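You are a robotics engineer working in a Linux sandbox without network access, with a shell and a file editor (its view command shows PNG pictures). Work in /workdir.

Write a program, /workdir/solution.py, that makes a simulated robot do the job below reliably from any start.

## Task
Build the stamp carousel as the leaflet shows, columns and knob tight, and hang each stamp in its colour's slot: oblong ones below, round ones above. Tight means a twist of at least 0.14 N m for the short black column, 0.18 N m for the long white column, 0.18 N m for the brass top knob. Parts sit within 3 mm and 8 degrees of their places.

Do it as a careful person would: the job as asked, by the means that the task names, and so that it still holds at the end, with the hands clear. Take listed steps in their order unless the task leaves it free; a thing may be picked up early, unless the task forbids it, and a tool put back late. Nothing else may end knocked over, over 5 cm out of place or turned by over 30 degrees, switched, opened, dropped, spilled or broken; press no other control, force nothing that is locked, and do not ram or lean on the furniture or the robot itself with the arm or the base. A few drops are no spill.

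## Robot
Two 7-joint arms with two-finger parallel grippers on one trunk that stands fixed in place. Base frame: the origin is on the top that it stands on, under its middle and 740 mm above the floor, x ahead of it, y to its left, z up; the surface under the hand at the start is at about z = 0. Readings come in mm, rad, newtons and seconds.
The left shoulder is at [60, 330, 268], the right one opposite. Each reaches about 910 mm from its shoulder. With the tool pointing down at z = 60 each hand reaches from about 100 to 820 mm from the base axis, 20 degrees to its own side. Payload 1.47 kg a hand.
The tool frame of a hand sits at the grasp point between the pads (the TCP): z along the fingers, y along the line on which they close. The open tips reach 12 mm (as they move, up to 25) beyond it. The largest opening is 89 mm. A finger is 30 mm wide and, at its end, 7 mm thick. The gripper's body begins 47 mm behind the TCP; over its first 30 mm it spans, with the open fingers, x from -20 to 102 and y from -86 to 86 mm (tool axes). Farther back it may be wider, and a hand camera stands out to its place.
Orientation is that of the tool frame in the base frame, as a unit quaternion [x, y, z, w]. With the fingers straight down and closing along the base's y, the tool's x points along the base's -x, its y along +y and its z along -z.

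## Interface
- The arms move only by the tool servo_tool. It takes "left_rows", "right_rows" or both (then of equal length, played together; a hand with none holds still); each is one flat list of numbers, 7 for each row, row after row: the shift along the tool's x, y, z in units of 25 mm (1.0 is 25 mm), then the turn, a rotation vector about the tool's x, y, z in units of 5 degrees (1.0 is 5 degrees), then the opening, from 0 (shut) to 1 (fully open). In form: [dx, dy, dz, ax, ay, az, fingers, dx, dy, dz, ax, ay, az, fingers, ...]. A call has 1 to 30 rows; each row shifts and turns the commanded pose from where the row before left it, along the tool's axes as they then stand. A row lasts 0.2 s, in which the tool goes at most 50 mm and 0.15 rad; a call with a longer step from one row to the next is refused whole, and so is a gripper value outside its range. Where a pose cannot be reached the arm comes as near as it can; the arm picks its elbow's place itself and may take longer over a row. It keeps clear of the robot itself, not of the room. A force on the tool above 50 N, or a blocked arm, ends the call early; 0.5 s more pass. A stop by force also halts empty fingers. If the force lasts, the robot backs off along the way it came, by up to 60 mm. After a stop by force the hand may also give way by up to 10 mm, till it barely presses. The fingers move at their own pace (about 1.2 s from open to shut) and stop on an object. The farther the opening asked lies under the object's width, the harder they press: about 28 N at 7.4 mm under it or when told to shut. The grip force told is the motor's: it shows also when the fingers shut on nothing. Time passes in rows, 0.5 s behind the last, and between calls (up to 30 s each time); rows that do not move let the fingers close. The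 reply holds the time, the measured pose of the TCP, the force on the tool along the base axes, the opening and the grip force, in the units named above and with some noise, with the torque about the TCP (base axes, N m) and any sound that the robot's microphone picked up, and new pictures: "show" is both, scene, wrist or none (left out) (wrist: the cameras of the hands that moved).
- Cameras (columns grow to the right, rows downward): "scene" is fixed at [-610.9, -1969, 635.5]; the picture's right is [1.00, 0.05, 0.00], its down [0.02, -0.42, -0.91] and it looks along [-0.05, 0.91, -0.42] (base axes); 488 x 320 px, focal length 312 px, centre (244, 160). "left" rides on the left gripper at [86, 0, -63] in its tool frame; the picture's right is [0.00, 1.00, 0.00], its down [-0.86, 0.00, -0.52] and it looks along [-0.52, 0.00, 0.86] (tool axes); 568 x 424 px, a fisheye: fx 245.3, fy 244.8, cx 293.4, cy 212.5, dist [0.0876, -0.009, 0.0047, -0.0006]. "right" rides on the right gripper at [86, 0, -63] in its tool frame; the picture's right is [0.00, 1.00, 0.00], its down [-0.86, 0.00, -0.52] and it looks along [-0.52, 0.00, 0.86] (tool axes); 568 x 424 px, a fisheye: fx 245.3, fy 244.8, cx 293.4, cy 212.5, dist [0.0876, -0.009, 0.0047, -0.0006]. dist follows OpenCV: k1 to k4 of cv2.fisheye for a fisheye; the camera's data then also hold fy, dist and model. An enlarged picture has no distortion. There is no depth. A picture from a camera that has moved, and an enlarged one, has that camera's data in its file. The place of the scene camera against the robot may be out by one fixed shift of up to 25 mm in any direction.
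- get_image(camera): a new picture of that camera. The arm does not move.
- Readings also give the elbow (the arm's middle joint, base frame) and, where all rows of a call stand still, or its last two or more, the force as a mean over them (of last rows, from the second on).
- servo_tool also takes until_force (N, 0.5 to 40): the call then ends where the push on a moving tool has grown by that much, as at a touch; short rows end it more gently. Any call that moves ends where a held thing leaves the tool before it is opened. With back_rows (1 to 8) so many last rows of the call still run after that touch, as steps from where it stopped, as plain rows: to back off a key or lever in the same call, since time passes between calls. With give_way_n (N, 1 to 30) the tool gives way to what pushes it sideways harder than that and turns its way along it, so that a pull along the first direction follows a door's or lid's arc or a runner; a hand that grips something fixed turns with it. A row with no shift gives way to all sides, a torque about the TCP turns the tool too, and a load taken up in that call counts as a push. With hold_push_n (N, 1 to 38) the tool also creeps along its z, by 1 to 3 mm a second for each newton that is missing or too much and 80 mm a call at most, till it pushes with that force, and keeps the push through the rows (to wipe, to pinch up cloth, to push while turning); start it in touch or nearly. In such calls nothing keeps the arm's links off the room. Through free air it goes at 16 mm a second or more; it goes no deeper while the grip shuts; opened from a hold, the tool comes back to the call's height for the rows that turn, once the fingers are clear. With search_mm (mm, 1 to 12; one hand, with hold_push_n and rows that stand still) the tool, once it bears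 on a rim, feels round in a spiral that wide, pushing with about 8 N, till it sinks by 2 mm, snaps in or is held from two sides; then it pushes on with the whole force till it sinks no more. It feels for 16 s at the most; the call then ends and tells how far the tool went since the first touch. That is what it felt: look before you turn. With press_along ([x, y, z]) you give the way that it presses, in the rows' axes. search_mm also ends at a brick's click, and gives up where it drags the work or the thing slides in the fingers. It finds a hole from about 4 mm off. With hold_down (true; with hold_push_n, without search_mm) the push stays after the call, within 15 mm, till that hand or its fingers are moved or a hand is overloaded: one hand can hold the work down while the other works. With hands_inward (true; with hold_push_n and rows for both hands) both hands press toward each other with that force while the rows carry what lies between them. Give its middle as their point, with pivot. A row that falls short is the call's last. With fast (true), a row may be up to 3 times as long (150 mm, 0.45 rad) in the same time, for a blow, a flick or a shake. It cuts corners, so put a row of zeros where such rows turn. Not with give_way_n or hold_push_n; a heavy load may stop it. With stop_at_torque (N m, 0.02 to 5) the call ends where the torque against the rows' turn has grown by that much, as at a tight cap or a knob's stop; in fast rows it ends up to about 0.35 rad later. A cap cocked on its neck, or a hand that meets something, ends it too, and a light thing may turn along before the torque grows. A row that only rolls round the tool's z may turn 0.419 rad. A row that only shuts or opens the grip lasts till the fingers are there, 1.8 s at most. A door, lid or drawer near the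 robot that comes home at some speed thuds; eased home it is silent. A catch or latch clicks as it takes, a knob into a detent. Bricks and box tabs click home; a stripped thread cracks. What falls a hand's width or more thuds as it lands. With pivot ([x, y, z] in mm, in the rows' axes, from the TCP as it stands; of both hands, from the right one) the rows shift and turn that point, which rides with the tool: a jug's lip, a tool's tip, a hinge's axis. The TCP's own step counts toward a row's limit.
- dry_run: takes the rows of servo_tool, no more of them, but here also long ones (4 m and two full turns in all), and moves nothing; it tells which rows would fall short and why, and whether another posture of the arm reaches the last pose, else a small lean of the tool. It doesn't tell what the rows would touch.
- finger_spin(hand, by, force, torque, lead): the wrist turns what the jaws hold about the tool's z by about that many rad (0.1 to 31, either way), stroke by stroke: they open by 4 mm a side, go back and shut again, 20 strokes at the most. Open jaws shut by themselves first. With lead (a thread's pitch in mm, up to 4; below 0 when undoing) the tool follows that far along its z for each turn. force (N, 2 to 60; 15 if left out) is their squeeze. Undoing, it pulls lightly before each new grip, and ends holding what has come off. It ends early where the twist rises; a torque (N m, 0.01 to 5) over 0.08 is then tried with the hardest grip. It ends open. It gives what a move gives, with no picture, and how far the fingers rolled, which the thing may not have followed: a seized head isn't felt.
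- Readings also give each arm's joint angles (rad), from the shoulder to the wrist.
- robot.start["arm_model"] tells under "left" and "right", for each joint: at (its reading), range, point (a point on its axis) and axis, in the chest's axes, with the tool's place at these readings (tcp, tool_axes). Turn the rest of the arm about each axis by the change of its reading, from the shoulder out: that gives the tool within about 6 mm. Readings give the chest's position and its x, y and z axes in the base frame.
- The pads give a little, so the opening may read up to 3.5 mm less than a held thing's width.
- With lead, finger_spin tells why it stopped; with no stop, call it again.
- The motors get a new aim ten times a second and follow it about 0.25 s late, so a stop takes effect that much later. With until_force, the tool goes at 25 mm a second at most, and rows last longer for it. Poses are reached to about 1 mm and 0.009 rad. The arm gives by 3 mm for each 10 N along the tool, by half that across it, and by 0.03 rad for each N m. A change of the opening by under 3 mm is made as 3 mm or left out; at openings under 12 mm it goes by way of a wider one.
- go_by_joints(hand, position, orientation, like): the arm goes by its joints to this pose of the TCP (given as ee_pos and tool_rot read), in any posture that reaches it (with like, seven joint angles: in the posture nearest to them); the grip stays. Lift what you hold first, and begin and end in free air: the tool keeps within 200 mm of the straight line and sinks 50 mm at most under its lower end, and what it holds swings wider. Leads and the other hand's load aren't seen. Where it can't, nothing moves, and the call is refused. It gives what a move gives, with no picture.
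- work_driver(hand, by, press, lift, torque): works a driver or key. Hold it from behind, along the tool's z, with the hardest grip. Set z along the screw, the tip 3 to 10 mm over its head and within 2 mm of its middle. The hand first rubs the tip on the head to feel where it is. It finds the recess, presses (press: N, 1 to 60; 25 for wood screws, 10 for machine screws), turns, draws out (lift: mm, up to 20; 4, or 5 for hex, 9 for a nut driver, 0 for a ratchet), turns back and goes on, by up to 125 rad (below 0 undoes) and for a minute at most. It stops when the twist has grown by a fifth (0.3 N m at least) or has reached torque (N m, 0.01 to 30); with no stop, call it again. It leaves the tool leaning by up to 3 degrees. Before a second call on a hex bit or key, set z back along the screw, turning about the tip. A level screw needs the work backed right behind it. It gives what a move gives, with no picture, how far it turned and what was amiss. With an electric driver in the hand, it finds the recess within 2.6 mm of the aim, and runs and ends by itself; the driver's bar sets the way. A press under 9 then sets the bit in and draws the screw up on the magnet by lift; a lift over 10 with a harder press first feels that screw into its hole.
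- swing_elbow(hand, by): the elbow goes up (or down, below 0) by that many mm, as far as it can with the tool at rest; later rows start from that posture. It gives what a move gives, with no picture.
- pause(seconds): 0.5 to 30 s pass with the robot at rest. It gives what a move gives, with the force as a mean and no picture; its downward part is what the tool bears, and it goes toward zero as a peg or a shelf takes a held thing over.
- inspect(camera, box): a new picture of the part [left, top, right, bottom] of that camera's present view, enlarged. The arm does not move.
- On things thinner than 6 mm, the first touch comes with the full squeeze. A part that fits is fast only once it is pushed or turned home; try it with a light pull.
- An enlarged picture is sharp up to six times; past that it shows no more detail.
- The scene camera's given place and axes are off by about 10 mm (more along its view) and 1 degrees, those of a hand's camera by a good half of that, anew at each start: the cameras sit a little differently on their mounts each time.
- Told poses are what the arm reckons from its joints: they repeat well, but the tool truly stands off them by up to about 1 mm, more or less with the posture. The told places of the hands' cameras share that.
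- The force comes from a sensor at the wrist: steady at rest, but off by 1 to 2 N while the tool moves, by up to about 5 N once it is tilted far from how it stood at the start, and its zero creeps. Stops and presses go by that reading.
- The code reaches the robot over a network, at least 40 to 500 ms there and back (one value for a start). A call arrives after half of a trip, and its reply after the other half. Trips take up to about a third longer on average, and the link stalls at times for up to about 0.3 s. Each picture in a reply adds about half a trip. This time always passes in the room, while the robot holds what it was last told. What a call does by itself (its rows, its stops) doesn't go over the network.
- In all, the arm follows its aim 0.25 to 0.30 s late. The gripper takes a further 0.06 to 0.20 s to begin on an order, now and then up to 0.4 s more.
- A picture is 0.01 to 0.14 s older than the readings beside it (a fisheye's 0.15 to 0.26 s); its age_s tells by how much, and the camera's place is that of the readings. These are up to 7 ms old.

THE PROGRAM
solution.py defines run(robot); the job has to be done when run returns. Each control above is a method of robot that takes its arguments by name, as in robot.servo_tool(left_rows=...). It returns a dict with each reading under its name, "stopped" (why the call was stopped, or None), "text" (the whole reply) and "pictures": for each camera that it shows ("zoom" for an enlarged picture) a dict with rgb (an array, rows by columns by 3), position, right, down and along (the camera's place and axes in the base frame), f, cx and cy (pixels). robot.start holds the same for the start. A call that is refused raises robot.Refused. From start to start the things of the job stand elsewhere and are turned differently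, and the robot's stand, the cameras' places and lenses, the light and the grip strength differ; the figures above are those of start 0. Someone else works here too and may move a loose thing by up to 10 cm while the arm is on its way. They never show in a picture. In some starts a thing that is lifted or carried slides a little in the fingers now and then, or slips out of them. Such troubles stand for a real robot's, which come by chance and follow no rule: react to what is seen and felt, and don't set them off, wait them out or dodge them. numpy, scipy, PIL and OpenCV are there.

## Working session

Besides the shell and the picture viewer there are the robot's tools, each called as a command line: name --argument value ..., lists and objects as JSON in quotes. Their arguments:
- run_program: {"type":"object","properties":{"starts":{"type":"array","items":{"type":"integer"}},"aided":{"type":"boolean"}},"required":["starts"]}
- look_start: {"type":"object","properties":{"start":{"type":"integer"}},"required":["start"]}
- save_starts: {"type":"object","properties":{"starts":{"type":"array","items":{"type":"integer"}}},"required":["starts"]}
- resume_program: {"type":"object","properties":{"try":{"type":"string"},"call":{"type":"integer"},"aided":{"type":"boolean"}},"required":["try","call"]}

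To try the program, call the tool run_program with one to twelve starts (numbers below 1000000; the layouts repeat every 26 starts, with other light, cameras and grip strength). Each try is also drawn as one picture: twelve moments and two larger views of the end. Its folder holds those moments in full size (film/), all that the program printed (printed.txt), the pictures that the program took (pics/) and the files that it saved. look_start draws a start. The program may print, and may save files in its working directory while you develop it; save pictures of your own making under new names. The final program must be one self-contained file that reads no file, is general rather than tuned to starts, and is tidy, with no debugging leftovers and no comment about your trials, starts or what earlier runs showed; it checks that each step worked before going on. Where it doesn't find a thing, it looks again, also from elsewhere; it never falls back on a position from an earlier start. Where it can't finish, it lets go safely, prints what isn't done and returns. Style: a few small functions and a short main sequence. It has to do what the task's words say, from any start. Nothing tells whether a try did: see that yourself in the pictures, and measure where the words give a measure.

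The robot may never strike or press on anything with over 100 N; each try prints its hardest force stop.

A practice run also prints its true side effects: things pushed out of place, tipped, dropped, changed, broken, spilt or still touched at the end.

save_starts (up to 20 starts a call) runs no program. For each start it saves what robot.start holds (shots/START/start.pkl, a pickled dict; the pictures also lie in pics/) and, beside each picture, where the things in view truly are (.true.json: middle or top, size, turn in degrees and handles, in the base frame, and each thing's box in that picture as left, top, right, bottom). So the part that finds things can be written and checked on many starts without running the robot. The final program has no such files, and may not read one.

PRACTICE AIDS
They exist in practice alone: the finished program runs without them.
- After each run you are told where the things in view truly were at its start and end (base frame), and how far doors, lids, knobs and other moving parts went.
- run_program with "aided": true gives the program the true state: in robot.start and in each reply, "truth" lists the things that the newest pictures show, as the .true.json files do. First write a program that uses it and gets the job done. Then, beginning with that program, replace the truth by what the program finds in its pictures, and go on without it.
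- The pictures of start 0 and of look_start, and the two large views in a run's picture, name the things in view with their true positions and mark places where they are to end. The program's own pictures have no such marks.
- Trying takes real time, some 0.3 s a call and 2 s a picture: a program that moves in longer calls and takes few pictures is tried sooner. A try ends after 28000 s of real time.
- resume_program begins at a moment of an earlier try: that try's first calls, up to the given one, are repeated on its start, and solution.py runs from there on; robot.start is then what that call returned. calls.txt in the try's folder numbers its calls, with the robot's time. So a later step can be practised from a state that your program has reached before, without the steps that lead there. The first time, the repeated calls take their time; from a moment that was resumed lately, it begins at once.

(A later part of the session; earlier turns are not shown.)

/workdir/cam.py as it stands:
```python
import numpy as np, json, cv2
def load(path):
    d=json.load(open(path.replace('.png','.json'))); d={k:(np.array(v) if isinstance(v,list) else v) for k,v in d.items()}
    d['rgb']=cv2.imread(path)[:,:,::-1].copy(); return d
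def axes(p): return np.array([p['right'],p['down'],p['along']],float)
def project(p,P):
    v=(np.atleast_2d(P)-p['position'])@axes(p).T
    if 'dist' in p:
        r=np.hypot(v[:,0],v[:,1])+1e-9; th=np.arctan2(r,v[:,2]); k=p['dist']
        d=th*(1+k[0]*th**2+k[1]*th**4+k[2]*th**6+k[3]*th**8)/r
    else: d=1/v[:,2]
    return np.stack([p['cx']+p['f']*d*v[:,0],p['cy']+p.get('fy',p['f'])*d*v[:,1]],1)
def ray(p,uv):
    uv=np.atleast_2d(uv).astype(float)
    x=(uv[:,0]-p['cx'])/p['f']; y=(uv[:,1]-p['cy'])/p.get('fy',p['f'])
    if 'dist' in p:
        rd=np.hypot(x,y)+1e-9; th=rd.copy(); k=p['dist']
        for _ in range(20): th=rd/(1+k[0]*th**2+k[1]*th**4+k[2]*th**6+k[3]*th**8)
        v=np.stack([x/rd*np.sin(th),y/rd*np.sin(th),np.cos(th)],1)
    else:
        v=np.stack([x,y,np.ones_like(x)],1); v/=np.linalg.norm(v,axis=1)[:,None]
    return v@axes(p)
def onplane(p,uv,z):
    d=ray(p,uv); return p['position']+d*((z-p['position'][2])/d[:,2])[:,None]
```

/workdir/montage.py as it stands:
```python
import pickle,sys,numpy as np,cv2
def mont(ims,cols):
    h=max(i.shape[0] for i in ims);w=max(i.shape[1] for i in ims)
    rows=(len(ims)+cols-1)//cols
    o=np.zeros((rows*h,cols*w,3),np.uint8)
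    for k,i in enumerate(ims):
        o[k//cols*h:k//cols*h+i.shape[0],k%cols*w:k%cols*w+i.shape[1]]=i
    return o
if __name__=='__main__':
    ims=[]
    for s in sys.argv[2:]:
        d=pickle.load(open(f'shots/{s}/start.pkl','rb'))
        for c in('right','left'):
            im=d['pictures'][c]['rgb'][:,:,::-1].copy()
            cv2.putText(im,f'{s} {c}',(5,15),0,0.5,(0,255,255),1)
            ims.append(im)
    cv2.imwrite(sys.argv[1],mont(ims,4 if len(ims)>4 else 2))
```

View /workdir/v/a.png

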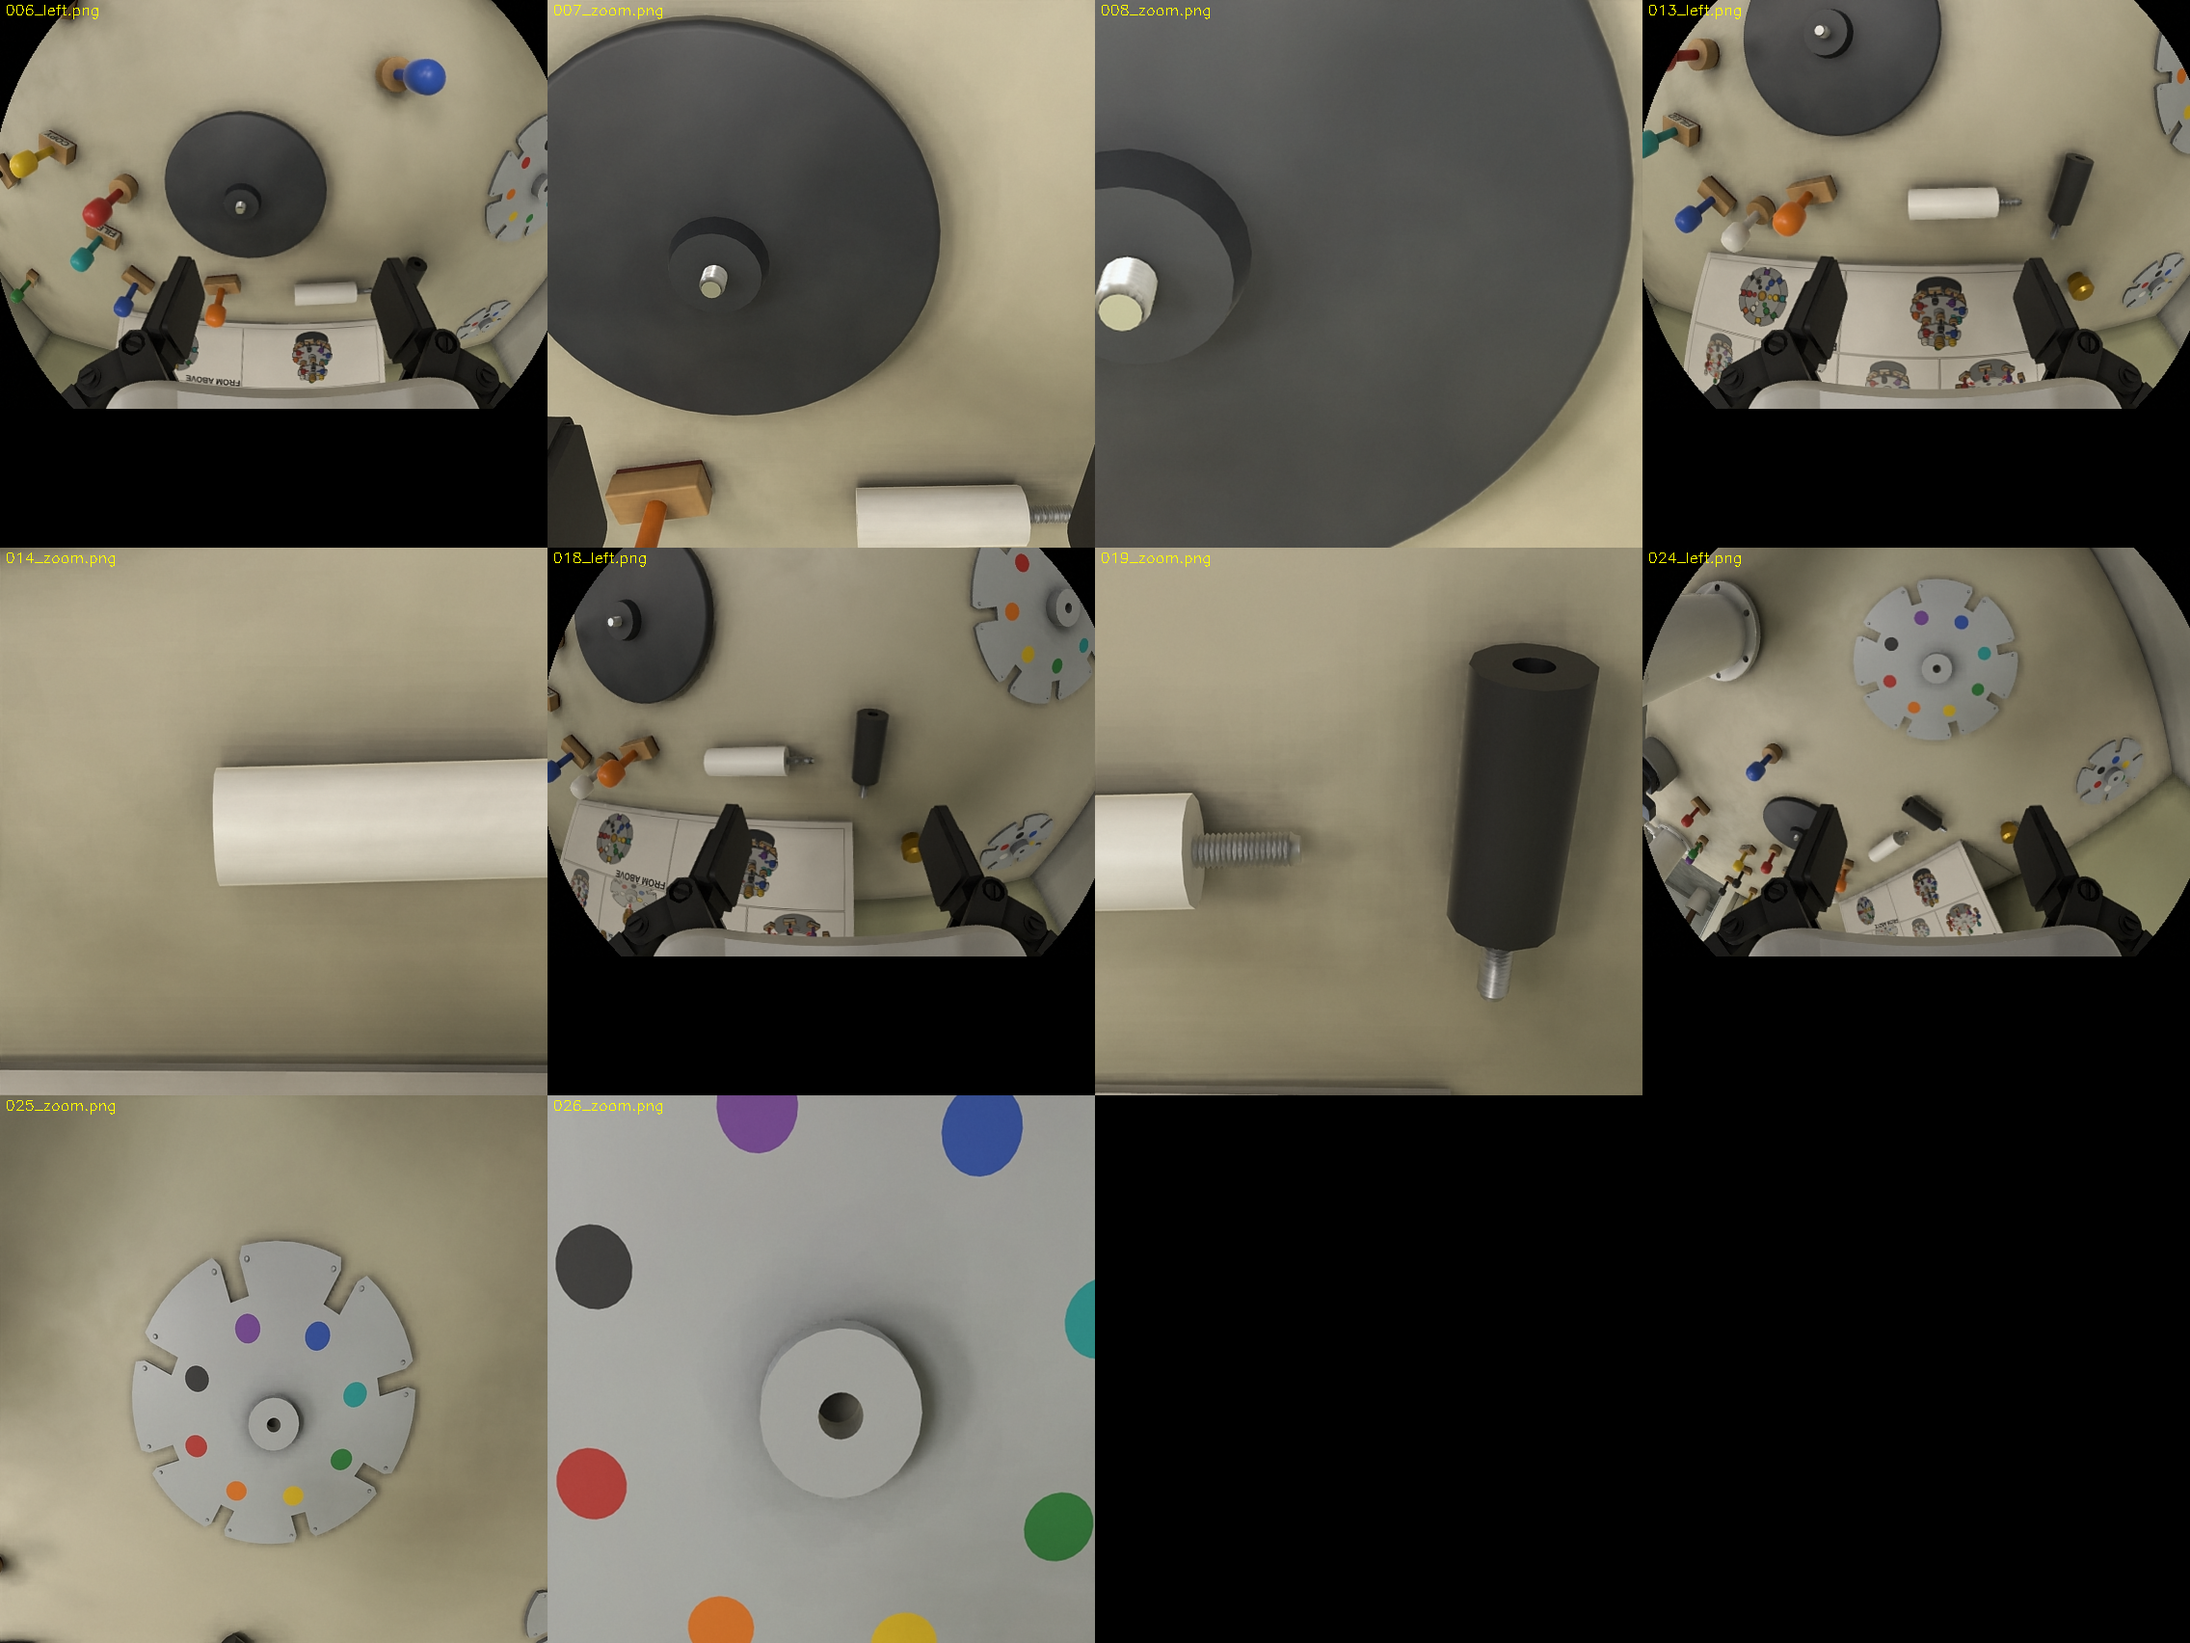

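View /workdir/v/b.png

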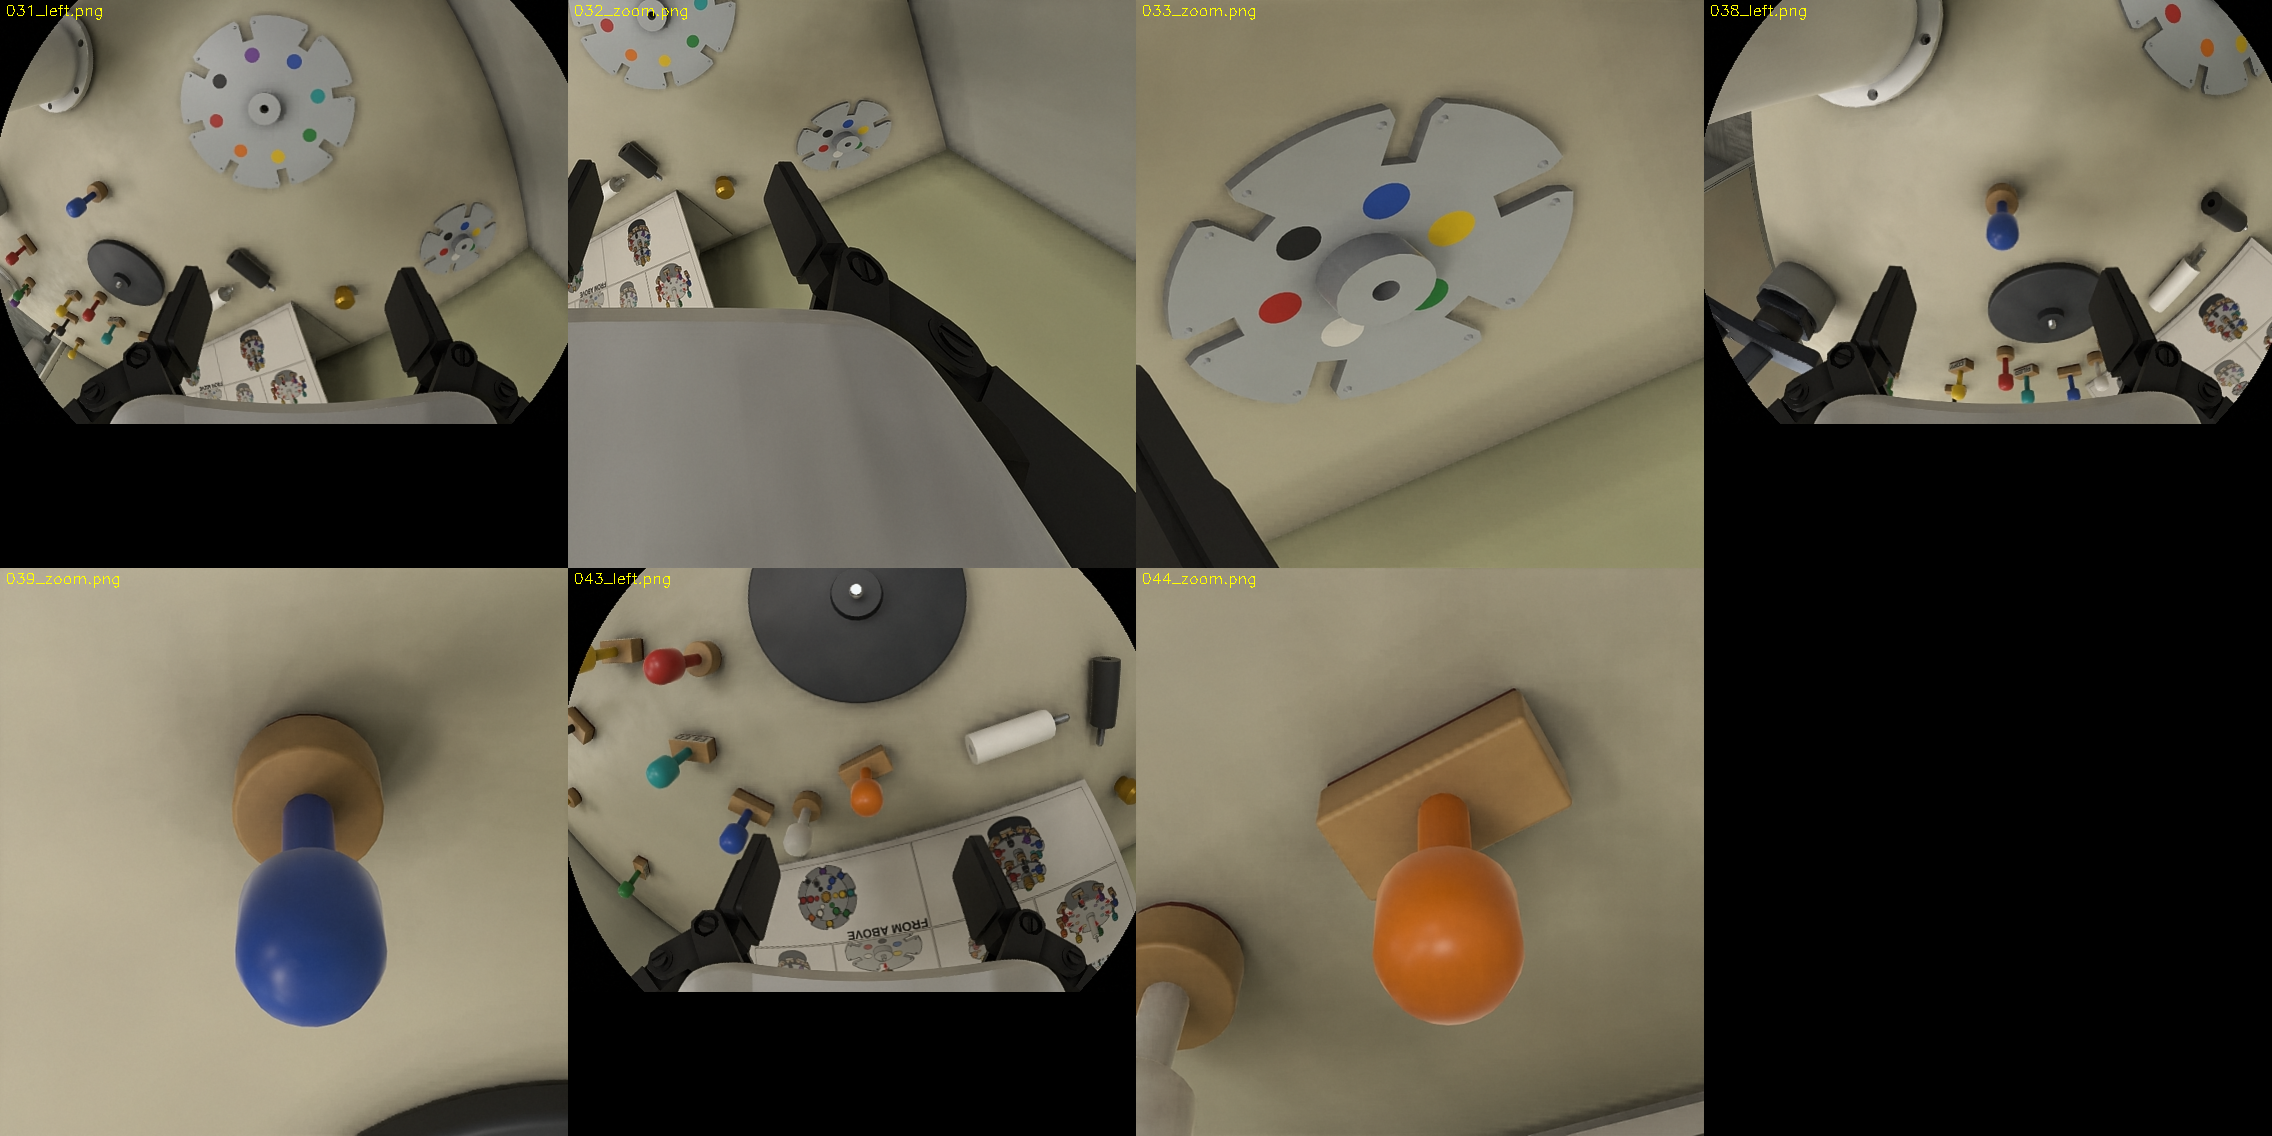

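```bash
cd /workdir; ls -la runs/004_start1; python3 - <<'E'
import pickle,numpy as np
for s in range(26):
    d=pickle.load(open(f'/workdir/shots/{s}/start.pkl','rb'))
    print(s,d['left_joint angles'],d['right_joint angles'],d['left_tool_rot'],d['right_tool_rot'],[ (p['f'],p['cx'],p['cy'],p['dist'][0]) for c,p in d['pictures'].items() if c!='scene'], d['arm_model']['left']['point'][0], d['arm_model']['right']['point'][0])
E
```

```text
total 15640
drwxr-xr-x 4 agent agent     4096 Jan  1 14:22 .
drwxr-xr-x 4 agent agent     4096 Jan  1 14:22 ..
-rw-r--r-- 1 agent agent      764 Jan  1  1970 calls.txt
drwxr-xr-x 2 agent agent     4096 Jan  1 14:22 film
-rw-r--r-- 1 agent agent  1228386 Jan  1  1970 film.png
-rw-r--r-- 1 agent agent 14753398 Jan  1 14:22 log.pkl
drwxr-xr-x 2 agent agent     4096 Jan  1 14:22 pics
-rw-r--r-- 1 agent agent     6192 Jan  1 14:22 printed.txt
-rw-r--r-- 1 agent agent     3993 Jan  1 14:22 solution.py
0 [-0.848, -0.648, 0.536, 2.346, 0.321, 1.381, 2.674] [0.763, 0.054, 0.082, 1.709, -0.005, 1.381, -2.297] [0.0, 1.0, -0.001, 0.001] [0.0, 1.0, 0.0, 0.0] [(245.3, 293.4, 212.5, np.float64(0.0876)), (245.3, 293.4, 212.5, np.float64(0.0876))] [60.0, 330.0, 0.0] [60.0, -330.0, 0.0]
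1 [0.62, -0.471, -0.279, 2.168, -0.127, 1.429, -2.754] [0.36, -0.03, 0.082, 1.923, 0.003, 1.246, -2.698] [0.0, 1.0, 0.0, 0.001] [0.001, 1.0, 0.0, 0.001] [(245.3, 293.4, 212.5, np.float64(0.0876)), (245.3, 293.4, 212.5, np.float64(0.0876))] [60.0, 330.0, 0.0] [60.0, -330.0, 0.0]
2 [0.668, -0.353, -0.278, 2.192, -0.099, 1.29, -2.707] [0.817, -0.141, -0.323, 2.145, -0.051, 1.131, -2.623] [0.0, 1.0, 0.0, 0.0] [0.0, 1.0, -0.001, 0.0] [(245.3, 293.4, 212.5, np.float64(0.0876)), (245.3, 293.4, 212.5, np.float64(0.0876))] [60.0, 330.0, 0.0] [60.0, -330.0, 0.0]
3 [1.073, -0.583, -0.431, 2.21, -0.232, 1.473, -2.412] [0.532, -0.091, -0.01, 1.991, -0.002, 1.243, -2.621] [0.0, 1.0, 0.0, 0.0] [-0.002, 1.0, -0.001, 0.0] [(245.3, 293.4, 212.5, np.float64(0.0876)), (245.3, 293.4, 212.5, np.float64(0.0876))] [60.0, 330.0, 0.0] [60.0, -330.0, 0.0]
4 [1.335, -0.459, -1.086, 2.121, -0.424, 1.274, -2.714] [1.447, -0.386, -0.881, 2.112, -0.307, 1.293, -2.452] [0.0, 1.0, 0.0, 0.001] [0.0, 1.0, 0.0, 0.0] [(245.3, 293.4, 212.5, np.float64(0.0876)), (245.3, 293.4, 212.5, np.float64(0.0876))] [60.0, 330.0, 0.0] [60.0, -330.0, 0.0]
5 [-0.737, -0.291, 0.333, 2.107, 0.096, 1.311, 2.698] [0.654, -0.113, 0.072, 2.023, 0.009, 1.234, -2.416] [0.001, 1.0, 0.001, 0.0] [0.001, 1.0, -0.001, -0.001] [(245.3, 293.4, 212.5, np.float64(0.0876)), (245.3, 293.4, 212.5, np.float64(0.0876))] [60.0, 330.0, 0.0] [60.0, -330.0, 0.0]
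6 [0.611, -0.18, 0.075, 2.072, 0.016, 1.246, -2.461] [-1.021, -0.618, 0.831, 2.253, 0.454, 1.356, 2.747] [0.0, 1.0, -0.002, 0.001] [0.0, 1.0, 0.0, 0.0] [(245.3, 293.4, 212.5, np.float64(0.0876)), (245.3, 293.4, 212.5, np.float64(0.0876))] [60.0, 330.0, 0.0] [60.0, -330.0, 0.0]
7 [0.778, -0.304, -0.136, 2.124, -0.042, 1.319, -2.484] [-0.915, -0.595, 0.682, 2.227, 0.367, 1.41, 2.758] [0.0, 1.0, 0.0, 0.0] [0.0, 1.0, 0.0, 0.0] [(245.3, 293.4, 212.5, np.float64(0.0876)), (245.3, 293.4, 212.5, np.float64(0.0876))] [60.0, 330.0, 0.0] [60.0, -330.0, 0.0]
8 [0.567, -0.141, 0.141, 1.998, 0.021, 1.283, -2.442] [1.244, -0.824, -0.709, 2.246, -0.499, 1.581, -2.429] [0.001, 1.0, 0.0, 0.0] [0.001, 1.0, -0.001, 0.001] [(245.3, 293.4, 212.5, np.float64(0.0876)), (245.3, 293.4, 212.5, np.float64(0.0876))] [60.0, 330.0, 0.0] [60.0, -330.0, 0.0]
9 [-0.991, -0.62, 0.569, 2.189, 0.321, 1.501, 2.606] [0.487, 0.003, 0.096, 1.95, 0.0, 1.189, -2.56] [0.0, 1.0, -0.001, -0.001] [0.0, 1.0, 0.0, 0.0] [(245.3, 293.4, 212.5, np.float64(0.0876)), (245.3, 293.4, 212.5, np.float64(0.0876))] [60.0, 330.0, 0.0] [60.0, -330.0, 0.0]
10 [0.836, -0.464, -0.658, 2.253, -0.29, 1.278, -2.824] [0.649, -0.127, 0.073, 1.897, 0.009, 1.37, -2.423] [0.0, 1.0, 0.0, 0.0] [0.0, 1.0, 0.001, 0.001] [(245.3, 293.4, 212.5, np.float64(0.0876)), (245.3, 293.4, 212.5, np.float64(0.0876))] [60.0, 330.0, 0.0] [60.0, -330.0, 0.0]
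11 [-0.506, -0.298, 0.089, 2.122, 0.028, 1.314, 2.714] [0.408, 0.304, 0.311, 1.41, -0.093, 1.442, -2.424] [0.001, 1.0, 0.0, 0.0] [0.0, 1.0, 0.0, 0.0] [(245.3, 293.4, 212.5, np.float64(0.0876)), (245.3, 293.4, 212.5, np.float64(0.0876))] [60.0, 330.0, 0.0] [60.0, -330.0, 0.0]
12 [0.463, 0.119, 0.22, 1.59, -0.026, 1.435, -2.456] [-1.515, -0.283, 0.325, 2.08, 0.093, 1.332, 1.918] [0.0, 1.0, 0.0, 0.0] [0.0, 1.0, 0.0, 0.0] [(245.3, 293.4, 212.5, np.float64(0.0876)), (245.3, 293.4, 212.5, np.float64(0.0876))] [60.0, 330.0, 0.0] [60.0, -330.0, 0.0]
13 [0.372, 0.281, 0.351, 1.436, -0.096, 1.44, -2.421] [-1.471, -0.258, -0.07, 2.173, -0.019, 1.229, 1.609] [0.0, 1.0, 0.0, 0.001] [0.0, 1.0, 0.0, 0.0] [(245.3, 293.4, 212.5, np.float64(0.0876)), (245.3, 293.4, 212.5, np.float64(0.0876))] [60.0, 330.0, 0.0] [60.0, -330.0, 0.0]
14 [0.681, -0.25, -0.248, 2.194, -0.065, 1.19, -2.677] [-1.005, 0.695, 1.442, 1.702, -0.702, 1.386, -2.592] [0.0, 1.0, 0.0, 0.0] [0.0, 1.0, 0.0, 0.0] [(245.3, 293.4, 212.5, np.float64(0.0876)), (245.3, 293.4, 212.5, np.float64(0.0876))] [60.0, 330.0, 0.0] [60.0, -330.0, 0.0]
15 [0.763, -0.272, -0.11, 2.107, -0.03, 1.307, -2.477] [1.405, -0.555, -0.815, 2.098, -0.396, 1.456, -2.423] [0.001, 1.0, 0.0, -0.001] [0.0, 1.0, 0.0, 0.0] [(245.3, 293.4, 212.5, np.float64(0.0876)), (245.3, 293.4, 212.5, np.float64(0.0876))] [60.0, 330.0, 0.0] [60.0, -330.0, 0.0]
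16 [0.494, -0.012, 0.072, 2.004, 0.002, 1.15, -2.578] [1.419, -0.244, -1.148, 2.091, -0.244, 1.164, -2.761] [0.0, 1.0, 0.0, -0.001] [0.001, 1.0, 0.0, 0.0] [(245.3, 293.4, 212.5, np.float64(0.0876)), (245.3, 293.4, 212.5, np.float64(0.0876))] [60.0, 330.0, 0.0] [60.0, -330.0, 0.0]
17 [1.487, -0.576, -1.124, 2.196, -0.543, 1.265, -2.529] [0.449, -0.077, 0.068, 2.072, 0.005, 1.148, -2.627] [0.0, 1.0, 0.0, 0.001] [0.0, 1.0, 0.0, -0.001] [(245.3, 293.4, 212.5, np.float64(0.0876)), (245.3, 293.4, 212.5, np.float64(0.0876))] [60.0, 330.0, 0.0] [60.0, -330.0, 0.0]
18 [-0.665, -0.506, 0.436, 2.313, 0.213, 1.3, 2.808] [0.487, 0.089, 0.171, 1.669, -0.016, 1.386, -2.48] [-0.001, 1.0, 0.0, 0.0] [0.0, 1.0, 0.0, 0.0] [(245.3, 293.4, 212.5, np.float64(0.0876)), (245.3, 293.4, 212.5, np.float64(0.0876))] [60.0, 330.0, 0.0] [60.0, -330.0, 0.0]
19 [0.634, -0.459, -0.297, 2.257, -0.134, 1.328, -2.744] [1.457, -0.267, -0.922, 2.169, -0.234, 1.147, -2.491] [0.001, 1.0, 0.0, 0.0] [-0.001, 1.0, -0.001, 0.0] [(245.3, 293.4, 212.5, np.float64(0.0876)), (245.3, 293.4, 212.5, np.float64(0.0876))] [60.0, 330.0, 0.0] [60.0, -330.0, 0.0]
20 [0.677, -0.326, -0.269, 2.161, -0.089, 1.299, -2.697] [1.449, -0.374, -0.878, 2.091, -0.291, 1.304, -2.456] [0.0, 1.0, 0.0, 0.0] [0.001, 1.0, 0.002, 0.0] [(245.3, 293.4, 212.5, np.float64(0.0876)), (245.3, 293.4, 212.5, np.float64(0.0876))] [60.0, 330.0, 0.0] [60.0, -330.0, 0.0]
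21 [1.232, -0.675, -0.913, 2.203, -0.525, 1.417, -2.613] [1.107, -0.4, -0.428, 2.136, -0.164, 1.374, -2.398] [0.0, 1.0, 0.0, 0.0] [0.001, 1.0, 0.001, 0.0] [(245.3, 293.4, 212.5, np.float64(0.0876)), (245.3, 293.4, 212.5, np.float64(0.0876))] [60.0, 330.0, 0.0] [60.0, -330.0, 0.0]
22 [0.689, -0.246, -0.244, 2.126, -0.061, 1.255, -2.67] [1.297, -0.428, -0.984, 2.182, -0.375, 1.23, -2.653] [0.0, 1.0, 0.0, 0.0] [0.001, 1.0, 0.0, 0.001] [(245.3, 293.4, 212.5, np.float64(0.0876)), (245.3, 293.4, 212.5, np.float64(0.0876))] [60.0, 330.0, 0.0] [60.0, -330.0, 0.0]
23 [0.496, -0.059, 0.045, 1.984, 0.003, 1.215, -2.602] [1.323, -0.686, -0.775, 2.203, -0.459, 1.478, -2.417] [0.0, 1.0, 0.0, 0.001] [0.002, 1.0, 0.001, 0.0] [(245.3, 293.4, 212.5, np.float64(0.0876)), (245.3, 293.4, 212.5, np.float64(0.0876))] [60.0, 330.0, 0.0] [60.0, -330.0, 0.0]
24 [0.421, 0.141, 0.279, 1.74, -0.04, 1.267, -2.433] [-1.433, -0.269, -0.019, 2.073, -0.005, 1.333, 1.691] [0.0, 1.0, 0.0, 0.0] [0.001, 1.0, -0.002, 0.001] [(245.3, 293.4, 212.5, np.float64(0.0876)), (245.3, 293.4, 212.5, np.float64(0.0876))] [60.0, 330.0, 0.0] [60.0, -330.0, 0.0]
25 [-0.628, -0.382, 0.358, 2.147, 0.134, 1.356, 2.819] [0.492, 0.145, 0.211, 1.536, -0.026, 1.461, -2.442] [0.0, 1.0, 0.0, 0.0] [-0.002, 1.0, 0.002, 0.0] [(245.3, 293.4, 212.5, np.float64(0.0876)), (245.3, 293.4, 212.5, np.float64(0.0876))] [60.0, 330.0, 0.0] [60.0, -330.0, 0.0]
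```

```bash
cd /workdir; cat > topview.py <<'E'
import pickle,json,sys,numpy as np,cv2
from cam import *
from montage import mont
def top(p,z=0,x=(-100,850),y=(-750,800),s=3.):
    xs=np.arange(x[1],x[0],-s); ys=np.arange(y[1],y[0],-s)
    X,Y=np.meshgrid(xs,ys,indexing='ij'); P=np.stack([X,Y,np.full_like(X,z)],-1).reshape(-1,3)
    uv=project(p,P).reshape(*X.shape,2).astype(np.float32)
    im=cv2.remap(p['rgb'],uv[...,0],uv[...,1],cv2.INTER_LINEAR)
    ok=(uv[...,0]>0)&(uv[...,0]<567)&(uv[...,1]>0)&(uv[...,1]<423)&(np.hypot(uv[...,0]-293,uv[...,1]-212)<290)
    d=np.linalg.norm(P-p['position'],axis=1).reshape(X.shape)
    return im,np.where(ok,d,1e9)
if __name__=='__main__':
    ims=[]
    for s in sys.argv[2:]:
        d=pickle.load(open(f'shots/{s}/start.pkl','rb'))
        a,da=top(d['pictures']['left']); b,db=top(d['pictures']['right'])
        im=np.where((da<db)[...,None],a,b)[:,:,::-1].copy()
        for y in(330,-330): cv2.circle(im,(int((800-y)/3),int((850-60)/3)),21,(255,255,255),1)
        cv2.circle(im,(int(800/3),int(850/3)),10,(255,255,255),1)
        T={}
        for c in('left','right','scene'):
            for t in json.load(open(f'shots/{s}/pics/000_{c}.true.json'))['things']: T[t['name']]=t
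        for t in T.values(): cv2.circle(im,(int((800-t['centre'][1])/3),int((850-t['centre'][0])/3)),int(t['size'][1]/6),(255,0,255),1)
        cv2.putText(im,s,(5,20),0,0.7,(0,255,255),2); ims.append(im)
    cv2.imwrite(sys.argv[1],mont(ims,4))
E
python3 topview.py v/t1.png 0 1 2 3 4 5 6 7 8 9 10 11 12 13 14 15;python3 topview.py v/t2.png 16 17 18 19 20 21 22 23 24 25
```

```text
(no output)
```

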